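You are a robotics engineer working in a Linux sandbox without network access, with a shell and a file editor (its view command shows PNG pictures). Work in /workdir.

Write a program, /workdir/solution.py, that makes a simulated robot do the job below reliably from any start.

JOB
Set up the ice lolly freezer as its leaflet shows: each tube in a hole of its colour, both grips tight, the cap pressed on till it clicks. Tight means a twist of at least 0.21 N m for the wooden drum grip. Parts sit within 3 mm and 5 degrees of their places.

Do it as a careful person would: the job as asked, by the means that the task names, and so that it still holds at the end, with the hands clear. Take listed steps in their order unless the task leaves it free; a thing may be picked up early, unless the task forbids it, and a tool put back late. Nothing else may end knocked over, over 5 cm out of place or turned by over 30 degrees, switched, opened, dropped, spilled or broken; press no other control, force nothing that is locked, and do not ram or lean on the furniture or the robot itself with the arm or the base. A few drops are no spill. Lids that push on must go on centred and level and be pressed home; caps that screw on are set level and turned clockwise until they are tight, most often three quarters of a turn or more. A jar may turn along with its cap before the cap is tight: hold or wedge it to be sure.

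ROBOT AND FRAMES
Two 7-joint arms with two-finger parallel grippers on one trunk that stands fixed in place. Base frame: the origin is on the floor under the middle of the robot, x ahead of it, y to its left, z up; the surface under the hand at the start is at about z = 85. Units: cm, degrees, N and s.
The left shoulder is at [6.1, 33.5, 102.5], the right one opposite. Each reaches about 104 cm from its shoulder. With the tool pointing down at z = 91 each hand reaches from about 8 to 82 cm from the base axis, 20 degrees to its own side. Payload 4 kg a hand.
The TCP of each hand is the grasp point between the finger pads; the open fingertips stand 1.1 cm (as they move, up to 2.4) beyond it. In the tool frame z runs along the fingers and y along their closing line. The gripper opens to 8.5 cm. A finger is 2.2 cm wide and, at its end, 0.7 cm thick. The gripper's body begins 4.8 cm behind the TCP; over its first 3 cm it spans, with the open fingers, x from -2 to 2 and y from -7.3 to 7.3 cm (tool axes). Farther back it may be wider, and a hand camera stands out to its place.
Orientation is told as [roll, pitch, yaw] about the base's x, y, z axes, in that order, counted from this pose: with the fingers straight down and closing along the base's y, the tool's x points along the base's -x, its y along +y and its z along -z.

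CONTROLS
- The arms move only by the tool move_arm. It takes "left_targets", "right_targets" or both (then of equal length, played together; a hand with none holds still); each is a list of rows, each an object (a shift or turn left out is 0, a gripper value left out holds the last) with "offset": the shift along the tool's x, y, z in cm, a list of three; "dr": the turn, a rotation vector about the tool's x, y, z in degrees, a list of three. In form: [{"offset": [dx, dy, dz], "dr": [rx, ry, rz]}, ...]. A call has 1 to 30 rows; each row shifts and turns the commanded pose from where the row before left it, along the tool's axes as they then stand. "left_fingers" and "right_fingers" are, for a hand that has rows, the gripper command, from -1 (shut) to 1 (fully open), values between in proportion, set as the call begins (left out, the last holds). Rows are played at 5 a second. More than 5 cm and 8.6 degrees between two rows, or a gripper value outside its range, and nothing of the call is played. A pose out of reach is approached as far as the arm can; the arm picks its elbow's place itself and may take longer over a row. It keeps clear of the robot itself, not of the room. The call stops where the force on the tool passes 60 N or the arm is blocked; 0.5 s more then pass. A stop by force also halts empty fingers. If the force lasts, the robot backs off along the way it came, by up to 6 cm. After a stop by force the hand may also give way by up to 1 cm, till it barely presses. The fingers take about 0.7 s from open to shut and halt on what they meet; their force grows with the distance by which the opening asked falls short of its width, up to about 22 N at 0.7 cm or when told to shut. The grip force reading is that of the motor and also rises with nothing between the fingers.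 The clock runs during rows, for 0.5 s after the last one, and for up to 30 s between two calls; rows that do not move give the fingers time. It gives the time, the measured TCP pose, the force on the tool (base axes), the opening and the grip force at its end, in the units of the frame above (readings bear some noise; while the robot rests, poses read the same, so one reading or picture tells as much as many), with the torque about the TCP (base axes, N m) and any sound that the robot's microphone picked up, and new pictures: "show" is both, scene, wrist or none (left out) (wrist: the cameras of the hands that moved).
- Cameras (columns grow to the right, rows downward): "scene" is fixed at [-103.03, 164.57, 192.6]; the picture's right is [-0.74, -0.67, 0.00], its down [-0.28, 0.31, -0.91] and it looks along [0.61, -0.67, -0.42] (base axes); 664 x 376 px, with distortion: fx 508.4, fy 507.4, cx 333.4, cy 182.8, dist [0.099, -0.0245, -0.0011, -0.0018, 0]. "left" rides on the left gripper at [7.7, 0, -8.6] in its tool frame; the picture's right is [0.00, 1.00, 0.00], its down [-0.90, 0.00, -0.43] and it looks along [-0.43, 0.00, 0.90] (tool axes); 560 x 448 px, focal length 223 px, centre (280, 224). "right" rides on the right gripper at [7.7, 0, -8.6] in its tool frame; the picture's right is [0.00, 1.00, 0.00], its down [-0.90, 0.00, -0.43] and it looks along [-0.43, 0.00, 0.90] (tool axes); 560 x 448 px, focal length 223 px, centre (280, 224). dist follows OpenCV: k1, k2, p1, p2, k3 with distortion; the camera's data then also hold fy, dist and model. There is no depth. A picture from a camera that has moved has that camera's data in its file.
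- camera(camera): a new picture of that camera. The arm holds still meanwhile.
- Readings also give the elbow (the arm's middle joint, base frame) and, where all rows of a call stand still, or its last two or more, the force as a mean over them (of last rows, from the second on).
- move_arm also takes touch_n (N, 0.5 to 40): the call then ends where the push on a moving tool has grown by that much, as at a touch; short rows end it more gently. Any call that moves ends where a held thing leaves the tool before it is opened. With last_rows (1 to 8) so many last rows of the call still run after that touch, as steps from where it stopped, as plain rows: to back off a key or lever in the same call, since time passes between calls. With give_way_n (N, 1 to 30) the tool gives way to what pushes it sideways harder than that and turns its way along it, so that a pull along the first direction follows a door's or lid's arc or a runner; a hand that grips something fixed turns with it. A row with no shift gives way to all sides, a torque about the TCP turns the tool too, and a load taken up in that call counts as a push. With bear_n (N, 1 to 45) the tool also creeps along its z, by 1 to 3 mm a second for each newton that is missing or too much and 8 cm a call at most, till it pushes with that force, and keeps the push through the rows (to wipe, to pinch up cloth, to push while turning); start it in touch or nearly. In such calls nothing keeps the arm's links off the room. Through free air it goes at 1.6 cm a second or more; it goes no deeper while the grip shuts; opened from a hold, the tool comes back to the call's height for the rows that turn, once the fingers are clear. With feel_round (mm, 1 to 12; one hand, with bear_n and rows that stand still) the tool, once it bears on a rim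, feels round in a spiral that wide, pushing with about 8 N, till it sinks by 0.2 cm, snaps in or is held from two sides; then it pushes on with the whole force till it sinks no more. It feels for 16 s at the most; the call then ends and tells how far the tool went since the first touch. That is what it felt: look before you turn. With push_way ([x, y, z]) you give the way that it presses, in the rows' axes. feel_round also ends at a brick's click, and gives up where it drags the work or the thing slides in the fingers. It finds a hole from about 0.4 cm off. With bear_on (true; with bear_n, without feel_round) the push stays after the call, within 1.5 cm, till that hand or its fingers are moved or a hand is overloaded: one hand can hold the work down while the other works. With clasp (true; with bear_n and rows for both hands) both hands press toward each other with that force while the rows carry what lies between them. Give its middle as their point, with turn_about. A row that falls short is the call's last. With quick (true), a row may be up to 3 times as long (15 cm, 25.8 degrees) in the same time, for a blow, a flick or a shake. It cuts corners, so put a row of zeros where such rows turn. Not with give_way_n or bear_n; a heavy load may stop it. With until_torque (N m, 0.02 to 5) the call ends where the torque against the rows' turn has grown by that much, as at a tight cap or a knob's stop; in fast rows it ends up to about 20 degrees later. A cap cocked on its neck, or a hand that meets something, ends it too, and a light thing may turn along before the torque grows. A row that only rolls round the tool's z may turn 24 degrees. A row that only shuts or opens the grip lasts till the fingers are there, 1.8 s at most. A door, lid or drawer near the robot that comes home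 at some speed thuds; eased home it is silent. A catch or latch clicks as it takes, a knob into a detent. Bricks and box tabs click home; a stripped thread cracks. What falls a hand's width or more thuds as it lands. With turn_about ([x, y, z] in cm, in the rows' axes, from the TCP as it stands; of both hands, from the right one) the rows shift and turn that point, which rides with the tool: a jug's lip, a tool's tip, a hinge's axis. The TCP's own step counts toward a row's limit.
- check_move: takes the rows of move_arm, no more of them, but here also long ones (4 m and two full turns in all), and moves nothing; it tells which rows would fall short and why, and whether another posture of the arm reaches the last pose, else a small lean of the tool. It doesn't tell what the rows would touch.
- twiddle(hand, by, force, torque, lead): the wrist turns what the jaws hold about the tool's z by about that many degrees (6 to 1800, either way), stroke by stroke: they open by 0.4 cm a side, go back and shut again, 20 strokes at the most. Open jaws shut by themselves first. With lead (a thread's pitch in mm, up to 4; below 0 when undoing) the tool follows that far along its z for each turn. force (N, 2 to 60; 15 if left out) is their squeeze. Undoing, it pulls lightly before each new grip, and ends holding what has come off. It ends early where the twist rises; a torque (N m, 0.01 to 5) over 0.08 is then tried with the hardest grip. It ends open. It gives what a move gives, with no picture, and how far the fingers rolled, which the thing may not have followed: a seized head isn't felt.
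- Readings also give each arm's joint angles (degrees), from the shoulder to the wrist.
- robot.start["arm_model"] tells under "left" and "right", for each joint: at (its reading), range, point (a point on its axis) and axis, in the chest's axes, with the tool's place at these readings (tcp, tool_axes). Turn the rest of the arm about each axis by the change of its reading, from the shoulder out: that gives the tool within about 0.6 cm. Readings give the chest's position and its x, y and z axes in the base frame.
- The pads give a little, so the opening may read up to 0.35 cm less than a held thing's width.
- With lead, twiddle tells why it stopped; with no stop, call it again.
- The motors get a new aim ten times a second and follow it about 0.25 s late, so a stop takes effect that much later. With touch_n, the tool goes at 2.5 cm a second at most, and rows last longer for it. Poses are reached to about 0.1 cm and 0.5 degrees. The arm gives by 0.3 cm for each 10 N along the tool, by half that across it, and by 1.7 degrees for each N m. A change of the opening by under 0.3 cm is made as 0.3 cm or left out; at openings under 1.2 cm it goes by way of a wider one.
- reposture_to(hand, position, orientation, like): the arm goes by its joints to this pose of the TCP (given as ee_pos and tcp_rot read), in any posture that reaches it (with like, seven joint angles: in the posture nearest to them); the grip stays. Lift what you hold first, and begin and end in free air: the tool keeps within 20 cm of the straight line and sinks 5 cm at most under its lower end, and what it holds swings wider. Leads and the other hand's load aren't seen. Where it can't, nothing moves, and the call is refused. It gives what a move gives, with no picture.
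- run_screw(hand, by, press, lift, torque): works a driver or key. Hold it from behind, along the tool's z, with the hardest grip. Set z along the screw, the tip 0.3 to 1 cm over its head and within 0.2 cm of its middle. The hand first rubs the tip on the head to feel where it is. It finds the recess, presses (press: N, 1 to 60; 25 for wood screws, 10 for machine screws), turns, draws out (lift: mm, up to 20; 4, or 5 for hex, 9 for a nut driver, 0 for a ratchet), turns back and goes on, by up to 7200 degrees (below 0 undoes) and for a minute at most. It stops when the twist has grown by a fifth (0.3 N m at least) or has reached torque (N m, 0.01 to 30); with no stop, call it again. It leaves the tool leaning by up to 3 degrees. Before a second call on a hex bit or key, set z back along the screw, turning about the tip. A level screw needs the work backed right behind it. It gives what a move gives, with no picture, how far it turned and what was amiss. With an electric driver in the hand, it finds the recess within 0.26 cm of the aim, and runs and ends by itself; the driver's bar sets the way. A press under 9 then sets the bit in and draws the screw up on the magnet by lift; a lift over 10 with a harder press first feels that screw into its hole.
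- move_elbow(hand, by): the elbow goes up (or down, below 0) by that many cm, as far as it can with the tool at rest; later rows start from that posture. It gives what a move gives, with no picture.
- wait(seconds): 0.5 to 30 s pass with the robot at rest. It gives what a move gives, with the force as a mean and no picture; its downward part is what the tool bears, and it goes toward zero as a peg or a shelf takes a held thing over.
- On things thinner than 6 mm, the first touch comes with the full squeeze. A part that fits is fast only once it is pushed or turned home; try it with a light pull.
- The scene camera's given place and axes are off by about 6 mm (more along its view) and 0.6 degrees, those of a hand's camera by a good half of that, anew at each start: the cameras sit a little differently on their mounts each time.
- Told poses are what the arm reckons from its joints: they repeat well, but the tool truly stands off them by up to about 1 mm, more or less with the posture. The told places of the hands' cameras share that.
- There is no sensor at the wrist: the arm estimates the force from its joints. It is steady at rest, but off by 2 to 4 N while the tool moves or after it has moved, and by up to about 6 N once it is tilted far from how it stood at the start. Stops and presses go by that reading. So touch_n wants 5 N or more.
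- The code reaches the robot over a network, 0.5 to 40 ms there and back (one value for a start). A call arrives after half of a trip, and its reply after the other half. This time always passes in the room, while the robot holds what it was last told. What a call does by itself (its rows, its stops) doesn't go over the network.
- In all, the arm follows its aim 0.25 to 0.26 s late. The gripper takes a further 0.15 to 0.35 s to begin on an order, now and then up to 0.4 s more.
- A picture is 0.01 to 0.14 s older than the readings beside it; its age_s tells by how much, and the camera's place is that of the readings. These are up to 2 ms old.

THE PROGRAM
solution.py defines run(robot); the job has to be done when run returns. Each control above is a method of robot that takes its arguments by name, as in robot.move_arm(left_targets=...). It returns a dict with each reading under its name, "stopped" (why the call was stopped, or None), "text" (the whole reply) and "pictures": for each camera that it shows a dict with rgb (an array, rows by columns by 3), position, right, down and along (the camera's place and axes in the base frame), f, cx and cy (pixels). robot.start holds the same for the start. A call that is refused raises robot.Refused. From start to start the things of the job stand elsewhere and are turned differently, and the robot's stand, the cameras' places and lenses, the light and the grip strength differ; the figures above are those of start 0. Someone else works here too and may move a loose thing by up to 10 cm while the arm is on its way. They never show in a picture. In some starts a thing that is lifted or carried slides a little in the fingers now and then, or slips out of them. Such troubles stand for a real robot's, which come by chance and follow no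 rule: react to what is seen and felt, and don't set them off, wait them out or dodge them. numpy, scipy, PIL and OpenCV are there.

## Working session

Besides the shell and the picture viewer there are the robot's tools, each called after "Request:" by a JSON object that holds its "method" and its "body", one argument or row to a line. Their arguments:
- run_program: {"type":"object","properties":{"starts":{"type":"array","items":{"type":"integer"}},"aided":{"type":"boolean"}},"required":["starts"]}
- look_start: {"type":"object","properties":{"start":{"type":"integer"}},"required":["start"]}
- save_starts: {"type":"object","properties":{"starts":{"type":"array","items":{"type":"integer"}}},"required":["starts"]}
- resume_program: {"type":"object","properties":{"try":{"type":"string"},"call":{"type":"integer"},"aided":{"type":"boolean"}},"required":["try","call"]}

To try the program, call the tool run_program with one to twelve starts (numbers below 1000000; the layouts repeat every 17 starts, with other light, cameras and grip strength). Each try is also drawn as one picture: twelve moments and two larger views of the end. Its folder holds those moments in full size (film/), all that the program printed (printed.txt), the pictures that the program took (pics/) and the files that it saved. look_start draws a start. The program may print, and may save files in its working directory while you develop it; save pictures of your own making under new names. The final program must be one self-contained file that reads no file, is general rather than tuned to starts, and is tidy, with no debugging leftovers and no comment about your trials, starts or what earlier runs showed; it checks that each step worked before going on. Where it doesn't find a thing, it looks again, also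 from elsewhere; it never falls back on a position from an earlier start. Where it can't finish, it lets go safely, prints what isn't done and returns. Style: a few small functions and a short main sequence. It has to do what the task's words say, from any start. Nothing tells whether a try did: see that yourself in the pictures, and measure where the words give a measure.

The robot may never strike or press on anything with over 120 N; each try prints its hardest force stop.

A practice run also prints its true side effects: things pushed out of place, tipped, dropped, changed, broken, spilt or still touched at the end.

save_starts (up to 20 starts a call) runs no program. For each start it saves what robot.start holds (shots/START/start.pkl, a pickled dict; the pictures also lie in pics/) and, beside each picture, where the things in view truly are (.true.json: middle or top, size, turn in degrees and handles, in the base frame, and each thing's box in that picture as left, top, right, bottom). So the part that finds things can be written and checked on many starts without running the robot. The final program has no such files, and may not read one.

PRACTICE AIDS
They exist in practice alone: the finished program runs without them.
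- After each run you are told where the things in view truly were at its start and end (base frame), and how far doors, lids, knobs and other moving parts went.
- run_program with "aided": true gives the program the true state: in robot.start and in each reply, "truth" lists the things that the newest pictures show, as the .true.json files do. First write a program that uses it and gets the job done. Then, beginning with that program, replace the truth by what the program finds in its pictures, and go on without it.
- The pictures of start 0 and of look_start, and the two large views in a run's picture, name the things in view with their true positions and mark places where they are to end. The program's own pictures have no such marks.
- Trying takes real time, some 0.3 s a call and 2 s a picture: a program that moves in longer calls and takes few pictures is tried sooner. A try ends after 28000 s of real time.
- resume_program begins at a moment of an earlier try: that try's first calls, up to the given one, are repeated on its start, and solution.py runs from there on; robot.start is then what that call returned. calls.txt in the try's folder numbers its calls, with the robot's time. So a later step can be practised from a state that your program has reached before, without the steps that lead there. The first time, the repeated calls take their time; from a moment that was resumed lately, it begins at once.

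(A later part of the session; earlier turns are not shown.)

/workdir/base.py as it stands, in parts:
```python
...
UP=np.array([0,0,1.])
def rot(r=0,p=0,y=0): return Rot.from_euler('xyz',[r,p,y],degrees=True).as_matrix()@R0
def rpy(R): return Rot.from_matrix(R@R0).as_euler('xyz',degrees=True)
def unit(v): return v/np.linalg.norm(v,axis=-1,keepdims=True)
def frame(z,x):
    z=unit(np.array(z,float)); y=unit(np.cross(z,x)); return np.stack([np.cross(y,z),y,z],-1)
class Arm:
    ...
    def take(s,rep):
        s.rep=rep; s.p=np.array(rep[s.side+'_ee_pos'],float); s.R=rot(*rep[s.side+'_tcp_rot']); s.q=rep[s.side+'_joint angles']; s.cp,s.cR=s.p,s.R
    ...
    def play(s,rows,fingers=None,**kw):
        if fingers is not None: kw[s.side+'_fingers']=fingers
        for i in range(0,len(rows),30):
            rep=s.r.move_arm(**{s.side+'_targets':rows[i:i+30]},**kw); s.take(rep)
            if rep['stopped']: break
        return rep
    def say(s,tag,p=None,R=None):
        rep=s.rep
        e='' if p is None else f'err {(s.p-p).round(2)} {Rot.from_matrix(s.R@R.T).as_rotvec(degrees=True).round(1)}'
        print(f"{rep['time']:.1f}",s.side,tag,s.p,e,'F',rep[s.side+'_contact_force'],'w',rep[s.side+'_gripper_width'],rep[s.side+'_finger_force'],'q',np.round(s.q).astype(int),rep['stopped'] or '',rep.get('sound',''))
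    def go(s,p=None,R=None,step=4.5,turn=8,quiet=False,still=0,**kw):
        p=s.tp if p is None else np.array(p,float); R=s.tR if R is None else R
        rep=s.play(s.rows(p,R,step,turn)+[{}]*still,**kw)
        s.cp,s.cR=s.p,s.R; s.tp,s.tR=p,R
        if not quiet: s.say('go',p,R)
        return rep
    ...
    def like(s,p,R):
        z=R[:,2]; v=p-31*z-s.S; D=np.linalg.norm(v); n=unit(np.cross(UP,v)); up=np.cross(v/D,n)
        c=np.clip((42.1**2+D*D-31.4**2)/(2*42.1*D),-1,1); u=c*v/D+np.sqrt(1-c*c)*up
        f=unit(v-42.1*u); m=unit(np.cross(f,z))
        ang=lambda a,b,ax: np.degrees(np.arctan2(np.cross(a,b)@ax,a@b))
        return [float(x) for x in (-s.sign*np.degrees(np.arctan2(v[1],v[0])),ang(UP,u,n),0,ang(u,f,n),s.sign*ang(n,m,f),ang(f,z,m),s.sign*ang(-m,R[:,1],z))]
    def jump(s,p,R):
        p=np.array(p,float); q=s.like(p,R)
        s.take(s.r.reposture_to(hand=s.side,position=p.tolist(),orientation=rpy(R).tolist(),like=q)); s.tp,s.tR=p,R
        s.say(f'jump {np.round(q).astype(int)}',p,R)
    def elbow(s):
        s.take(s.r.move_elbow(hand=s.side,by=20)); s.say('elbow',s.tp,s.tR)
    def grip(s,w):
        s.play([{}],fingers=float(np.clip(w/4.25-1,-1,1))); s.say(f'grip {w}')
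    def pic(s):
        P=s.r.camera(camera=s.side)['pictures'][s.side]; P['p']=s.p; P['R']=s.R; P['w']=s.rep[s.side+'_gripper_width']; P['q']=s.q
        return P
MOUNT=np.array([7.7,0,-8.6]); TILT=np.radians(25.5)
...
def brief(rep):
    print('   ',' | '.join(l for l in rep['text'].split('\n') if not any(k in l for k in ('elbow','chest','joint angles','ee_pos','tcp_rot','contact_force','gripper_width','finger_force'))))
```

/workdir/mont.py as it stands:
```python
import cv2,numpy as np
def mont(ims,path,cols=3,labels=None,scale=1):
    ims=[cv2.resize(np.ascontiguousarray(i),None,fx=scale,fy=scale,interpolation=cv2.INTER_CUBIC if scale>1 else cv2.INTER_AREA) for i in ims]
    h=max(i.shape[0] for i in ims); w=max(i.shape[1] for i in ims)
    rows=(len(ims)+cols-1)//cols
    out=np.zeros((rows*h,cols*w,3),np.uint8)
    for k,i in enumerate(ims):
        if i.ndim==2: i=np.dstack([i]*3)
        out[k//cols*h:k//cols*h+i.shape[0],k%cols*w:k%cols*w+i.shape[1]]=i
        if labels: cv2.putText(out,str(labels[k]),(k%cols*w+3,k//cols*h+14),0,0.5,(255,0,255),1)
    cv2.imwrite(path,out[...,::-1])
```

View /workdir/v/a.png

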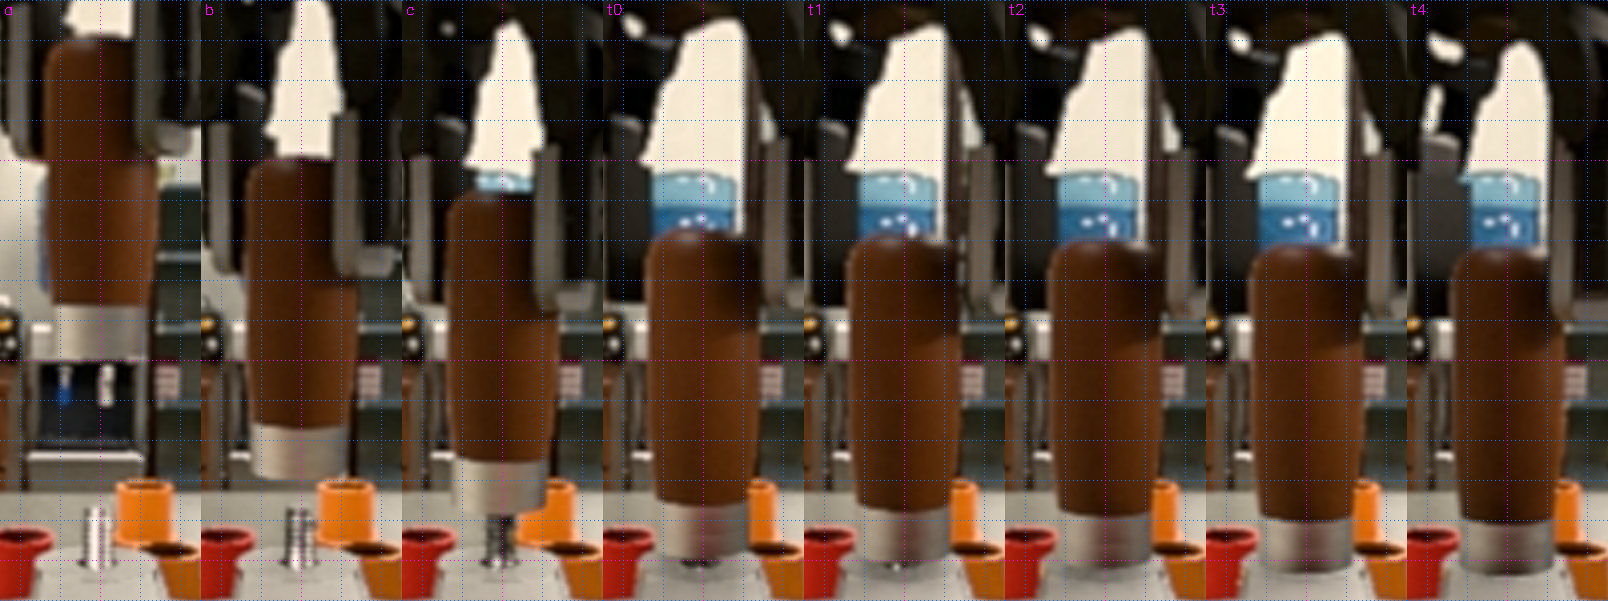

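```bash
cd /workdir; tail -1 runs/010_start0/calls.txt; sed -i 's/^GRIP=.*/GRIP=[(0,0),(0,1.15),(1.25,1.15),(2.5,1.31),(4,1.4),(6.9,1.4),(7.4,1.28),(7.78,1.0),(7.95,0.6),(7.95,0)]/' geo.py
cat base.py > solution.py; cat >> solution.py <<'E'
def settle(A,p,R=None):
    for i in range(4):
        A.go(p,R)
        if np.linalg.norm(A.p-A.tp)<0.035: break
def run(robot):
    L=Arm(robot,'left'); Rr=Arm(robot,'right')
    pics={}
    def save(): pickle.dump(pics,open('geo.pkl','wb'))
    L.go([36,30,115]); Rr.go(Rr.p+[0,0,6])
    a=np.array([-0.7216,-0.6918,0]); foot=np.array([52.42,-2.87,87.0]); g=foot+2.6*a
    R=frame([0,0,-1],-a)
    Rr.go([40,-6,112])
    Rr.jump([*g[:2],104],R); Rr.grip(4.5)
    Rr.go([*g[:2],90],R); Rr.go([*g[:2],88.45],R,touch_n=8); Rr.grip(0); pics['g0']=Rr.pic()
    Rr.go([*g[:2],110],R,still=2); pics['g1']=Rr.pic()
    c=2**-.5; Rg=frame([0,c,-c],[0,-c,-c]); H=np.array([38,-2,116.])
    Rr.jump(H,Rg); pics['g2']=Rr.pic()
    top=-Rg[:,0]; T=H+1.4*Rg[:,2]+top*(7.2-2.6)
    Rt=frame(-top,[1,0,0])
    L.jump(T+8*top,Rt); L.grip(4.5); pics['t0']=L.pic(); pics['g3']=Rr.pic()
    L.go(T,Rt,touch_n=8,still=2); brief(L.rep); pics['t1']=L.pic(); pics['g4']=Rr.pic()
    L.grip(0); Rr.take(L.rep); Rr.grip(4.5); L.take(Rr.rep); pics['t2']=L.pic(); pics['g5']=Rr.pic()
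    Rr.go(H-8*Rg[:,2],still=2); pics['t3']=L.pic(); pics['g6']=Rr.pic(); save()
    Rr.jump([35,-25,112],rot(0,0,-160))
    R=rot(0,0,170)
    L.jump([35.5,31.04,112],R); pics['t4']=L.pic()
    settle(L,[35.5,31.04,108])
    rep=L.go([35.5,31.04,105],step=0.1,touch_n=6); pics['t5']=L.pic()
    rep=L.play([{}]*3,bear_n=8,feel_round=3); L.say('feel'); brief(rep); pics['t6']=L.pic(); save()
    L.grip(4.5); pics['t7']=L.pic()
    L.go([35.5,31.04,113])
    # basket
    R=rot(0,0,200)
    L.jump([24.67,55.96,104],R); L.grip(6.5); L.go([24.67,55.96,94.6],R); L.grip(0); pics['b0']=L.pic()
    L.go([24.67,55.96,117],R); R=rot(0,0,90); L.jump([35.58,18.03,117],R); pics['b1']=L.pic()
    settle(L,[35.58,18.03,110.2]); pics['b2']=L.pic()
    rep=L.go([35.58,18.03,102],step=0.3,touch_n=6); pics['b3']=L.pic(); L.grip(6); L.go([35.58,18.03,114],still=2); pics['b4']=L.pic(); save()
    # cap
    R=rot(0,0,200)
    L.jump([24.96,43.96,112],R); L.grip(6.5); L.go([24.96,43.96,88.5],R); L.grip(0); pics['c0']=L.pic()
    L.go([24.96,43.96,113],R); R=rot(0,0,90); L.jump([35.58,18.03,113],R); pics['c1']=L.pic()
    settle(L,[35.58,18.03,106]); pics['c2']=L.pic()
    rep=L.go([35.58,18.03,102],step=0.15,touch_n=6); brief(rep); pics['c3']=L.pic(); L.grip(6); L.go([35.58,18.03,108],still=2); pics['c4']=L.pic(); save()
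    L.grip(1.5)
    rep=L.go([35.58,18.03,102],step=0.3,touch_n=6); brief(rep)
    for k in range(8):
        rep=L.go(L.p-[0,0,0.2],step=0.1); brief(rep)
        if 'click' in rep['text'] or rep['left_contact_force'][2]>45: break
    L.go([35.58,18.03,110],still=2,fingers=1); pics['c5']=L.pic(); save()
E
```

```text
74 275.7 s camera
```

Request:
{"method": "resume_program", "body": {
  "try": "010_start0",
  "call": 74
}}

```text
start 0: the program ran to its end; ended at 393 s after 89 calls; force stops 0; side effects: none; picture: runs/011_start0/film.png
truly, at the start (base frame, cm): ice lolly drum middle [34.9, 18.0, 92.9], turned -90.0 degrees; tube plate middle [40.5, 46.0, 86.9], turned -90.0 degrees; red lolly tube middle [23.0, -2.5, 91.3], turned -90.0 degrees; green lolly tube middle [28.0, -2.5, 91.3], turned -90.0 degrees; orange lolly tube middle [33.0, -2.5, 91.3], turned -90.0 degrees; orange lolly tube middle [45.0, -13.3, 91.3], turned -94.0 degrees; green lolly tube middle [25.9, -23.2, 90.5], turned -41.0 degrees; red lolly tube middle [38.0, -4.2, 91.3], turned -137.0 degrees; red lolly tube middle [42.0, -20.3, 91.3], turned -124.0 degrees; green lolly tube middle [23.0, -12.5, 91.3], turned 73.0 degrees; orange lolly tube middle [33.0, -12.5, 91.3], turned -90.0 degrees; orange lolly tube middle [35.2, -27.5, 86.3], turned 179.0 degrees; green lolly tube middle [28.0, -17.5, 91.3], turned -90.0 degrees; red lolly tube middle [23.0, -17.5, 91.3], turned -90.0 degrees; salt basket middle [24.7, 55.9, 89.6], turned -176.0 degrees; yellow stick cup middle [49.2, -18.9, 91.3], turned 37.0 degrees
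truly, at the end (base frame, cm): ice lolly drum middle [34.9, 18.0, 92.9], turned -90.0 degrees; tube plate middle [35.6, 18.0, 99.4], turned -90.0 degrees; red lolly tube middle [23.0, -2.5, 91.3], turned -90.0 degrees; green lolly tube middle [28.0, -2.5, 91.3], turned -90.0 degrees; orange lolly tube middle [33.0, -2.5, 91.3], turned -90.0 degrees; orange lolly tube middle [45.0, -13.3, 91.3], turned -94.0 degrees; green lolly tube middle [25.9, -23.2, 90.5], turned -41.0 degrees; red lolly tube middle [38.0, -4.2, 91.3], turned -137.0 degrees; red lolly tube middle [42.0, -20.3, 91.3], turned -124.0 degrees; green lolly tube middle [23.0, -12.5, 91.3], turned 73.0 degrees; orange lolly tube middle [33.0, -12.5, 91.3], turned -90.0 degrees; orange lolly tube middle [35.2, -27.5, 86.3], turned 179.0 degrees; green lolly tube middle [28.0, -17.5, 91.3], turned -90.0 degrees; red lolly tube middle [23.0, -17.5, 91.3], turned -90.0 degrees; salt basket middle [35.5, 18.0, 98.4], turned 74.0 degrees; yellow stick cup middle [49.2, -18.9, 91.3], turned 37.0 degrees
go [ 35.59  18.05 105.28] err [ 0.02 -0.02  0.18] [ 0.1 -0.4 -0. ] F [-1.8, -0.3, 5.0] w 1.49 0.0 q [ 16   4 -11 101   1  74  62]  
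    time: 383.2 | left_torque: [0.04, -0.26, -0.11] | right_torque: [-0.16, 0.33, -0.03] | left joints allow a turn about the tool's z of: [110.0, -240.0]
384.3 left go [ 35.6   18.05 105.27] err [0.01 0.   0.19] [0.1 0.1 0. ] F [-2.8, -0.4, 8.5] w 1.49 0.0 q [ 16   4 -11 101   1  75  62]  
    time: 384.3 | left_torque: [0.09, -0.3, -0.09] | right_torque: [-0.16, 0.38, 0.03] | left joints allow a turn about the tool's z of: [110.0, -240.0]
385.4 left go [ 35.62  18.05 105.26] err [0.02 0.   0.19] [-0.  -0.1 -0.1] F [-2.6, -0.9, 12.5] w 1.49 0.1 q [ 16   4 -11 101   1  75  62]  
    time: 385.4 | left_torque: [0.06, -0.29, -0.1] | right_torque: [-0.15, 0.38, 0.03] | left joints allow a turn about the tool's z of: [110.0, -240.0]
386.5 left go [ 35.59  18.03 105.23] err [-0.03 -0.02  0.17] [-0.  -0.2  0. ] F [-2.3, 0.4, 16.4] w 1.49 0.0 q [ 16   4 -11 101   1  74  62]  
    time: 386.5 | left_torque: [0.11, -0.28, -0.1] | right_torque: [-0.15, 0.37, 0.03] | left joints allow a turn about the tool's z of: [110.0, -240.0]
387.6 left go [ 35.61  18.02 105.22] err [ 0.02 -0.01  0.19] [ 0.  -0.1  0.4] F [-3.0, 0.8, 20.6] w 1.52 0.5 q [ 16   4 -11 101   1  75  62]  
    time: 387.6 | left_torque: [0.13, -0.26, -0.09] | right_torque: [-0.15, 0.37, 0.02] | left joints allow a turn about the tool's z of: [110.0, -240.0]
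388.7 left go [ 35.62  18.06 105.11] err [0.01 0.04 0.09] [-0.1  0.   0. ] F [-4.0, 1.5, 21.9] w 1.55 1.7 q [ 16   4 -11 101   1  74  62]  
    time: 388.7 | left_torque: [0.19, -0.31, -0.09] | right_torque: [-0.15, 0.37, 0.03] | left joints allow a turn about the tool's z of: [110.0, -240.0] | heard: snap
389.9 left go [ 35.63  18.06 105.1 ] err [0.01 0.   0.19] [-0.1  0.   0. ] F [-4.6, 1.1, 26.5] w 1.58 1.9 q [ 16   4 -11 101   1  74  63]  
    time: 389.9 | left_torque: [0.23, -0.29, -0.09] | right_torque: [-0.16, 0.37, 0.03] | left joints allow a turn about the tool's z of: [110.0, -240.0]
391.0 left go [ 35.64  18.06 105.1 ] err [0.01 0.   0.2 ] [-0.1 -0.1  0. ] F [-5.2, 1.5, 30.7] w 1.58 2.7 q [ 16   4 -11 101   1  74  63]  
    time: 391.0 | left_torque: [0.26, -0.23, -0.09] | right_torque: [-0.14, 0.37, 0.04] | left joints allow a turn about the tool's z of: [110.0, -240.0]
392.8 left go [ 35.51  18.   108.49] err [-0.07 -0.03 -1.51] [0.3 0.5 0. ] F [-1.6, 0.8, -1.2] w 8.51 0.0 q [ 16   4 -11  96   1  81  62]
```

```bash
cd /workdir; cut -c1-230 runs/011_start0/printed.txt | sed 's/left_torque[^|]*|//; s/right_torque[^|]*|//; s/[a-z]* joints allow[^|]*//; s/the force on the tool changed.*/TOUCH/'
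```

```text
276.9 left go [ 35.96  30.01 115.01] err [-0.04  0.01  0.01] [0.2 0.  0. ] F [0.6, -2.6, -0.5] w 6.57 0.1 q [-46  26  -4 108 -52 113 -36]  
277.8 right go [ 35.57   4.92 112.8 ] err [-0.01 -0.04  0.01] [0. 0. 0.] F [0.7, 0.2, 1.7] w 4.16 0.0 q [ 41  24 -18  63   6  93  -8]  
279.0 right go [ 39.88  -6.01 112.03] err [-0.12 -0.01  0.03] [0.1 0.1 0. ] F [0.7, -0.2, 1.4] w 4.16 0.1 q [ 27  17 -16  74   3  89   8]  
280.4 right jump [33 31  0 65  0 84 11] [ 50.61  -4.67 103.93] err [ 0.07 -0.   -0.07] [-0.1  0.2  0. ] F [-1.1, -2.7, 1.0] w 4.16 0.0 q [32 31 -1 66  0 84 11]  
281.6 right grip 4.5 [ 50.55  -4.66 104.02]  F [-1.0, -1.6, 0.7] w 4.55 0.0 q [32 31 -1 66  0 84 11]  
282.9 right go [50.56 -4.67 89.99] err [ 0.02 -0.   -0.01] [ 0.1 -0.   0. ] F [0.5, 0.9, 1.5] w 4.55 0.1 q [31 37 -2 82  1 61 11]  
284.1 right go [50.59 -4.67 88.45] err [ 0.05 -0.    0.  ] [ 0.1 -0.   0. ] F [1.1, 1.8, 1.6] w 4.55 0.0 q [31 38 -2 83  1 59 11]  
285.7 right grip 0 [50.54 -4.63 88.45]  F [1.4, 1.6, 2.4] w 2.77 21.3 q [32 38 -1 83  1 59 10]  
287.6 right go [ 50.6   -4.75 110.02] err [ 0.06 -0.08  0.02] [-0.1 -0.2 -0.1] F [0.4, -0.3, -1.1] w 2.77 21.2 q [31 31 -2 55  1 94 11]  
294.0 right jump [ 17   4   0  99 -46  70 -93] [ 38.01  -1.95 115.98] err [ 0.01  0.05 -0.02] [ 0.1 -0.1  0.1] F [1.5, -1.5, -2.0] w 2.77 21.8 q [ 17   3   2  99 -46  70 -92]  
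297.1 left jump [  7   1   0  87 -45  87  -6] [ 37.97   7.88 123.92] err [-0.03 -0.02  0.  ] [ 0.1 -0.1  0.1] F [2.4, -1.4, 1.1] w 6.57 0.1 q [  3   1  -3  87 -45  88  -6]  
298.4 left grip 4.5 [ 37.97   7.89 123.92]  F [2.1, -1.3, 1.1] w 4.49 0.0 q [  3   1  -3  87 -45  88  -6]  
302.6 left go [ 38.01   2.16 118.2 ] err [ 0.01 -0.08 -0.06] [ 0.1 -0.1  0.1] F [1.4, -2.4, 1.0] w 4.49 0.1 q [  8   3  -8  95 -45  73  -6]  
    time: 302.6 | left_mean force: [1.34, -2.28, 0.78] |  right_mean force: [1.41, -0.94, -2.76] |  
304.4 left grip 0 [ 38.05   2.2  118.24]  F [1.7, -3.1, 1.4] w 2.77 21.8 q [  8   3  -7  95 -45  73  -5]  
305.5 right grip 4.5 [ 37.99  -1.97 116.05]  F [1.3, -1.2, -3.0] w 4.52 0.1 q [ 17   3   2  99 -46  70 -92]  
306.9 right go [ 37.96  -7.66 121.63] err [-0.04 -0.   -0.03] [-0.2  0.1 -0. ] F [0.2, -0.6, 0.2] w 4.49 0.1 q [ 12   1   6  91 -45  85 -93]  
312.5 right jump [16 -2  0 95  0 87  4] [ 35.01 -25.02 112.02] err [ 0.01 -0.02  0.02] [-0.1  0.1 -0.2] F [1.5, 0.8, 0.9] w 4.49 0.0 q [16 -2  1 95  0 87  4]  
315.5 left jump [ 5 -3  0 95  0 87  5] [ 35.48  30.99 111.96] err [-0.02 -0.05 -0.04] [-0.1 -0.1 -0. ] F [-0.5, -2.4, 0.3] w 2.77 21.8 q [ 2 -3 -1 96  0 87  6]  
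316.2 left go [ 35.54  31.08 107.95] err [ 0.04  0.04 -0.05] [ 0.2  0.2 -0.1] F [-0.3, -2.0, -1.2] w 2.77 21.7 q [  2  -2  -1 102   0  80   6]  
316.9 left go [ 35.44  31.03 108.06] err [-0.06 -0.01  0.06] [-0.1 -0.2 -0.1] F [0.5, -2.3, -0.9] w 2.77 21.6 q [  2  -2  -1 102   0  80   7]  
317.7 left go [ 35.62  31.   108.02] err [ 0.12 -0.04  0.02] [-0.1 -0.2 -0.1] F [0.0, -2.4, -1.3] w 2.77 21.7 q [  2  -2  -1 102   0  80   7]  
318.4 left go [ 35.47  31.01 108.01] err [-0.03 -0.03  0.01] [0.2 0.2 0.4] F [1.4, -1.6, -1.1] w 2.77 21.6 q [  2  -2  -1 102   0  80   6]  
323.3 left go [ 35.5   31.06 106.14] err [0.   0.02 1.14] [ 0.1 -0.2 -0.1] F [1.9, -1.0, 0.6] w 2.77 21.8 q [  2  -2  -1 105   0  76   6] stopped in row 22 (left hand): TOUCH
330.3 left feel [ 35.5   31.08 106.09]  F [1.2, -1.8, 0.8] w 2.71 21.7 q [  2  -1  -1 105   0  76   8] stopped in row 3 (left hand): it sank and bears again, or is held from two sides; the commanded pose is now the measured one 
    time: 330.3 | left_mean force: [1.65, -0.46, 8.14] |  right_mean force: [1.41, 0.55, 1.38] |  
331.6 left grip 4.5 [ 35.56  31.17 106.1 ]  F [0.7, -0.6, 1.0] w 4.52 0.1 q [  2  -1  -1 105   0  76   8]  
332.6 left go [ 35.47  30.98 112.98] err [-0.03 -0.06 -0.02] [-0.1 -0.1 -0.1] F [0.9, -1.2, -0.6] w 4.52 0.1 q [ 2 -3 -1 94  0 89  7]  
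335.6 left jump [-50  -1   0 109   0  72  30] [ 24.65  55.93 103.96] err [-0.02 -0.03 -0.04] [-0.2 -0.1  0.2] F [0.2, -1.7, -0.7] w 4.52 0.0 q [-24  -1  27 109   0  72  31]  
336.7 left grip 6.5 [ 24.66  55.92 103.96]  F [0.1, -1.6, -0.8] w 6.53 0.1 q [-24  -1  27 109   0  72  31]  
337.8 left go [24.68 55.97 94.56] err [ 0.01  0.01 -0.04] [0.2 0.2 0.1] F [0.2, -1.1, -0.2] w 6.53 0.1 q [-26   6  28 122  -3  53  35]  
339.1 left grip 0 [24.7  55.94 94.64]  F [-0.2, 0.5, -0.8] w 3.76 21.2 q [-26   6  28 122  -3  53  35]  
340.8 left go [ 24.54  56.06 117.07] err [-0.13  0.1   0.07] [-0.2 -0.2 -0.2] F [0.6, -1.2, -0.4] w 3.76 21.3 q [-23  -3  26  87   1  96  30]  
343.9 left jump [28  3  0 81  0 96 62] [ 35.57  17.95 117.  ] err [-0.01 -0.08  0.  ] [-0.3 -0.   0.2] F [1.5, -0.4, 0.1] w 3.76 22.3 q [25  2 -1 81  0 96 63]  
344.8 left go [ 35.59  18.12 110.19] err [ 0.01  0.09 -0.01] [ 0.4 -0.1 -0.3] F [0.2, 0.4, -0.2] w 3.76 21.8 q [25  3 -2 94  0 84 63]  
345.5 left go [ 35.65  18.01 110.17] err [ 0.07 -0.02 -0.03] [-0.   0.3  0.3] F [0.2, 0.4, -0.8] w 3.76 21.5 q [25  3 -2 93  0 84 63]  
346.2 left go [ 35.54  18.1  110.26] err [-0.04  0.07  0.06] [-0.3  0.  -0.2] F [0.1, -1.0, -1.4] w 3.76 21.2 q [24  2 -2 94  0 84 64]  
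346.9 left go [ 35.57  17.94 110.19] err [-0.01 -0.09 -0.01] [-0.  -0.4 -0.3] F [-0.1, -0.8, -0.1] w 3.76 21.9 q [25  2 -2 94  0 83 63]  
352.5 left go [ 35.51  18.   103.45] err [-0.07 -0.03  1.45] [ 0.2 -0.2  0.2] F [0.6, -1.0, 2.8] w 3.76 21.3 q [ 24   4  -3 104   0  71  62] stopped in row 25 (left hand): TOUCH
353.6 left grip 6 [ 35.57  17.94 103.43]  F [0.2, -1.2, 2.0] w 5.97 0.0 q [ 25   5  -3 104   1  71  62]  
355.1 left go [ 35.65  18.07 114.05] err [0.07 0.04 0.05] [-0.1  0.1  0.1] F [0.6, -0.8, -0.8] w 5.97 0.0 q [24  2 -3 87  0 91 63]  
358.6 left jump [-29 -14   0 104   0  89   9] [ 24.93  43.96 112.04] err [-0.03  0.    0.04] [0.  0.2 0.3] F [-0.6, -2.0, 0.6] w 5.97 0.0 q [-27 -13   2 104   1  89   9]  
359.7 left grip 6.5 [ 25.    43.9  112.03]  F [-0.6, -1.3, 0.3] w 6.57 0.1 q [-27 -13   2 104   1  89   9]  
361.4 left go [25.05 43.95 88.48] err [ 0.09 -0.01 -0.02] [-0.2 -0.1  0.3] F [-1.8, 0.0, 0.2] w 6.57 0.2 q [-27   4   4 139  -1  37  11]  
363.2 left grip 0 [24.98 43.93 88.48]  F [-2.1, 0.4, 0.3] w 4.75 22.0 q [-27   4   4 139  -1  37  11]  
364.9 left go [ 24.95  43.94 112.99] err [-0.01 -0.02 -0.01] [ 0.1  0.  -0.1] F [-1.1, 1.8, -1.4] w 4.69 20.3 q [-28 -13   2 102   0  91  10]  
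368.5 left jump [28  3  0 88  0 89 62] [ 35.64  17.96 112.94] err [ 0.06 -0.07 -0.06] [-0.1  0.3 -0.1] F [-0.8, 0.3, -0.6] w 4.69 20.7 q [ 16   3 -11  88   0  89  63]  
369.4 left go [ 35.59  18.08 105.97] err [ 0.01  0.05 -0.03] [ 0.2 -0.1 -0.1] F [-0.9, -0.4, 0.7] w 4.69 20.5 q [ 17   4 -11 100   1  76  62]  
370.1 left go [ 35.6   18.08 106.02] err [0.02 0.05 0.02] [ 0.2 -0.1 -0. ] F [-0.7, -0.4, 0.4] w 4.69 21.1 q [ 16   4 -11 100   1  76  62]  
370.8 left go [ 35.51  17.98 106.05] err [-0.07 -0.05  0.05] [-0.5  0.   0. ] F [-1.4, -0.7, -0.7] w 4.69 20.5 q [ 16   4 -11 100   0  76  63]  
371.5 left go [ 35.6   18.06 106.07] err [0.02 0.03 0.07] [ 0.2 -0.1 -0. ] F [-1.9, -0.7, -1.1] w 4.69 20.9 q [ 17   4 -11 100   1  76  62]  
375.5 left go [ 35.65  18.   103.72] err [ 0.07 -0.03  1.72] [ 0.2 -0.1 -0. ] F [-2.0, 0.5, 3.0] w 4.69 20.6 q [ 17   5 -11 103   1  72  62] stopped in row 17 (left hand): TOUCH
    time: 375.5 |   | stopped in row 17 (left hand): TOUCH
376.7 left grip 6 [ 35.66  18.   103.71]  F [-1.9, 0.4, 2.2] w 6.01 0.1 q [ 17   5 -11 103   1  72  62]  
377.8 left go [ 35.52  18.1  108.02] err [-0.06  0.07  0.02] [-0.3  0.1 -0. ] F [-1.0, -1.9, -1.9] w 6.01 0.1 q [ 16   3 -11  97   0  80  63]  
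379.3 left grip 1.5 [ 35.52  18.1  108.01]  F [-0.9, -1.7, -1.8] w 1.49 0.0 q [ 16   3 -11  97   0  80  63]  
382.1 left go [ 35.57  18.07 105.3 ] err [-0.01  0.04  3.3 ] [-0.2  0.1 -0. ] F [-1.5, -0.6, 1.4] w 1.49 0.1 q [ 16   4 -11 101   0  75  63] stopped in row 11 (left hand): TOUCH
    time: 382.1 |   | stopped in row 11 (left hand): TOUCH
383.2 left go [ 35.59  18.05 105.28] err [ 0.02 -0.02  0.18] [ 0.1 -0.4 -0. ] F [-1.8, -0.3, 5.0] w 1.49 0.0 q [ 16   4 -11 101   1  74  62]  
    time: 383.2 |   
384.3 left go [ 35.6   18.05 105.27] err [0.01 0.   0.19] [0.1 0.1 0. ] F [-2.8, -0.4, 8.5] w 1.49 0.0 q [ 16   4 -11 101   1  75  62]  
    time: 384.3 |   
385.4 left go [ 35.62  18.05 105.26] err [0.02 0.   0.19] [-0.  -0.1 -0.1] F [-2.6, -0.9, 12.5] w 1.49 0.1 q [ 16   4 -11 101   1  75  62]  
    time: 385.4 |   
386.5 left go [ 35.59  18.03 105.23] err [-0.03 -0.02  0.17] [-0.  -0.2  0. ] F [-2.3, 0.4, 16.4] w 1.49 0.0 q [ 16   4 -11 101   1  74  62]  
    time: 386.5 |   
387.6 left go [ 35.61  18.02 105.22] err [ 0.02 -0.01  0.19] [ 0.  -0.1  0.4] F [-3.0, 0.8, 20.6] w 1.52 0.5 q [ 16   4 -11 101   1  75  62]  
    time: 387.6 |   
388.7 left go [ 35.62  18.06 105.11] err [0.01 0.04 0.09] [-0.1  0.   0. ] F [-4.0, 1.5, 21.9] w 1.55 1.7 q [ 16   4 -11 101   1  74  62]  
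    time: 388.7 |   | heard: snap
389.9 left go [ 35.63  18.06 105.1 ] err [0.01 0.   0.19] [-0.1  0.   0. ] F [-4.6, 1.1, 26.5] w 1.58 1.9 q [ 16   4 -11 101   1  74  63]  
    time: 389.9 |   
391.0 left go [ 35.64  18.06 105.1 ] err [0.01 0.   0.2 ] [-0.1 -0.1  0. ] F [-5.2, 1.5, 30.7] w 1.58 2.7 q [ 16   4 -11 101   1  74  63]  
    time: 391.0 |   
392.8 left go [ 35.51  18.   108.49] err [-0.07 -0.03 -1.51] [0.3 0.5 0. ] F [-1.6, 0.8, -1.2] w 8.51 0.0 q [ 16   4 -11  96   1  81  62]  
```

```bash
cd /workdir
python3 -c "
from geo import *
P=pickle.load(open('runs/011_start0/geo.pkl','rb'))
n=['g1','t0','t1','g4','g6','t4','t7','b1','b4','c1','c4','c5']
mont([P[k]['rgb'][60:380,110:450] for k in n],'v/a.png',6,n,0.95)
"
```

```text
(no output)
```

View /workdir/v/a.png

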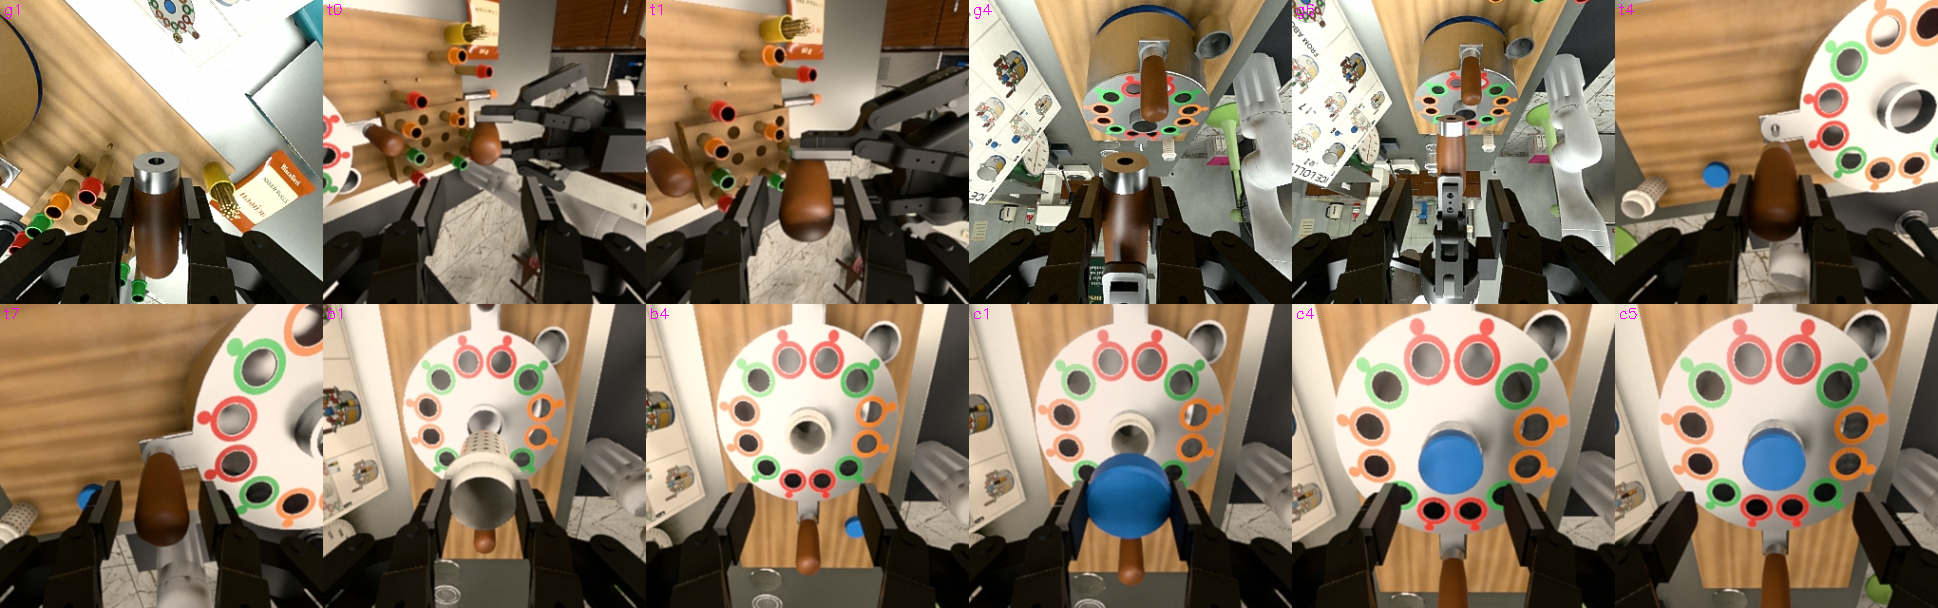

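```bash
cd /workdir; cat base.py > solution.py; cat >> solution.py <<'E'
def reachable(A,p,R):
    D=np.linalg.norm(p-31*R[:,2]-A.S); q=A.like(p,R)
    return 27<D<71.5 and 12<q[5]<112 and abs(q[6])<160 and abs(q[4])<150
def look(A,target,dist,yaw=180,lean=None):
    target=np.array(target,float); out=unit((target-A.S)*[1,1,0])
    for t in (0,10,20,30,40,50):
        d=unit(-UP+np.tan(np.radians(t))*out+(0 if lean is None else np.array(lean)))
        R=frame(d,-np.array([np.cos(np.radians(yaw)),np.sin(np.radians(yaw)),0]))
        p=target-dist*d-R@MOUNT
        if reachable(A,p,R): break
    else: return None
    A.take(A.r.reposture_to(hand=A.side,position=p.tolist(),orientation=rpy(R).tolist(),like=A.like(p,R)))
    A.take(A.r.wait(seconds=0.5))
    return A.pic()
def run(robot):
    L=Arm(robot,'left'); Rr=Arm(robot,'right')
    T={t['name']:np.array(t['centre']) for t in robot.start['truth']}
    D=T['ice lolly drum']*[1,1,0]+[0.6,0,85.8]; P=T['tube plate']
    pics={'startL':robot.start['pictures']['left'],'startR':robot.start['pictures']['right']}
    for k,(dx,dy) in enumerate([(14,-24),(12,-12),(-6,-22),(-6,-40),(12,-40)]):
        pics[f'R{k}']=look(Rr,D+[dx,dy,0],38)
    for k,(dx,dy) in enumerate([(2,0),(12,18),(-8,18),(-8,38),(8,42)]):
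        pics[f'L{k}']=look(L,D+[dx,dy,0],38)
    for k,(yaw,lean) in enumerate([(90,[0.3,0,0]),(180,[0,0.3,0]),(270,[0,-0.3,0])]):
        pics[f'C{k}']=look(L,P,29,yaw,lean)
    yaw=np.radians([t['yaw'] for t in robot.start['truth'] if t['name']=='ice lolly drum'][0])
    for k in (0,1):
        pics[f'S{k}']=look(L,D+[0,0,14]+(2*k-1)*13*np.array([np.cos(yaw),np.sin(yaw),0]),15)
    pickle.dump((pics,robot.start['truth']),open('survey.pkl','wb'))
E
```

```text
(no output)
```

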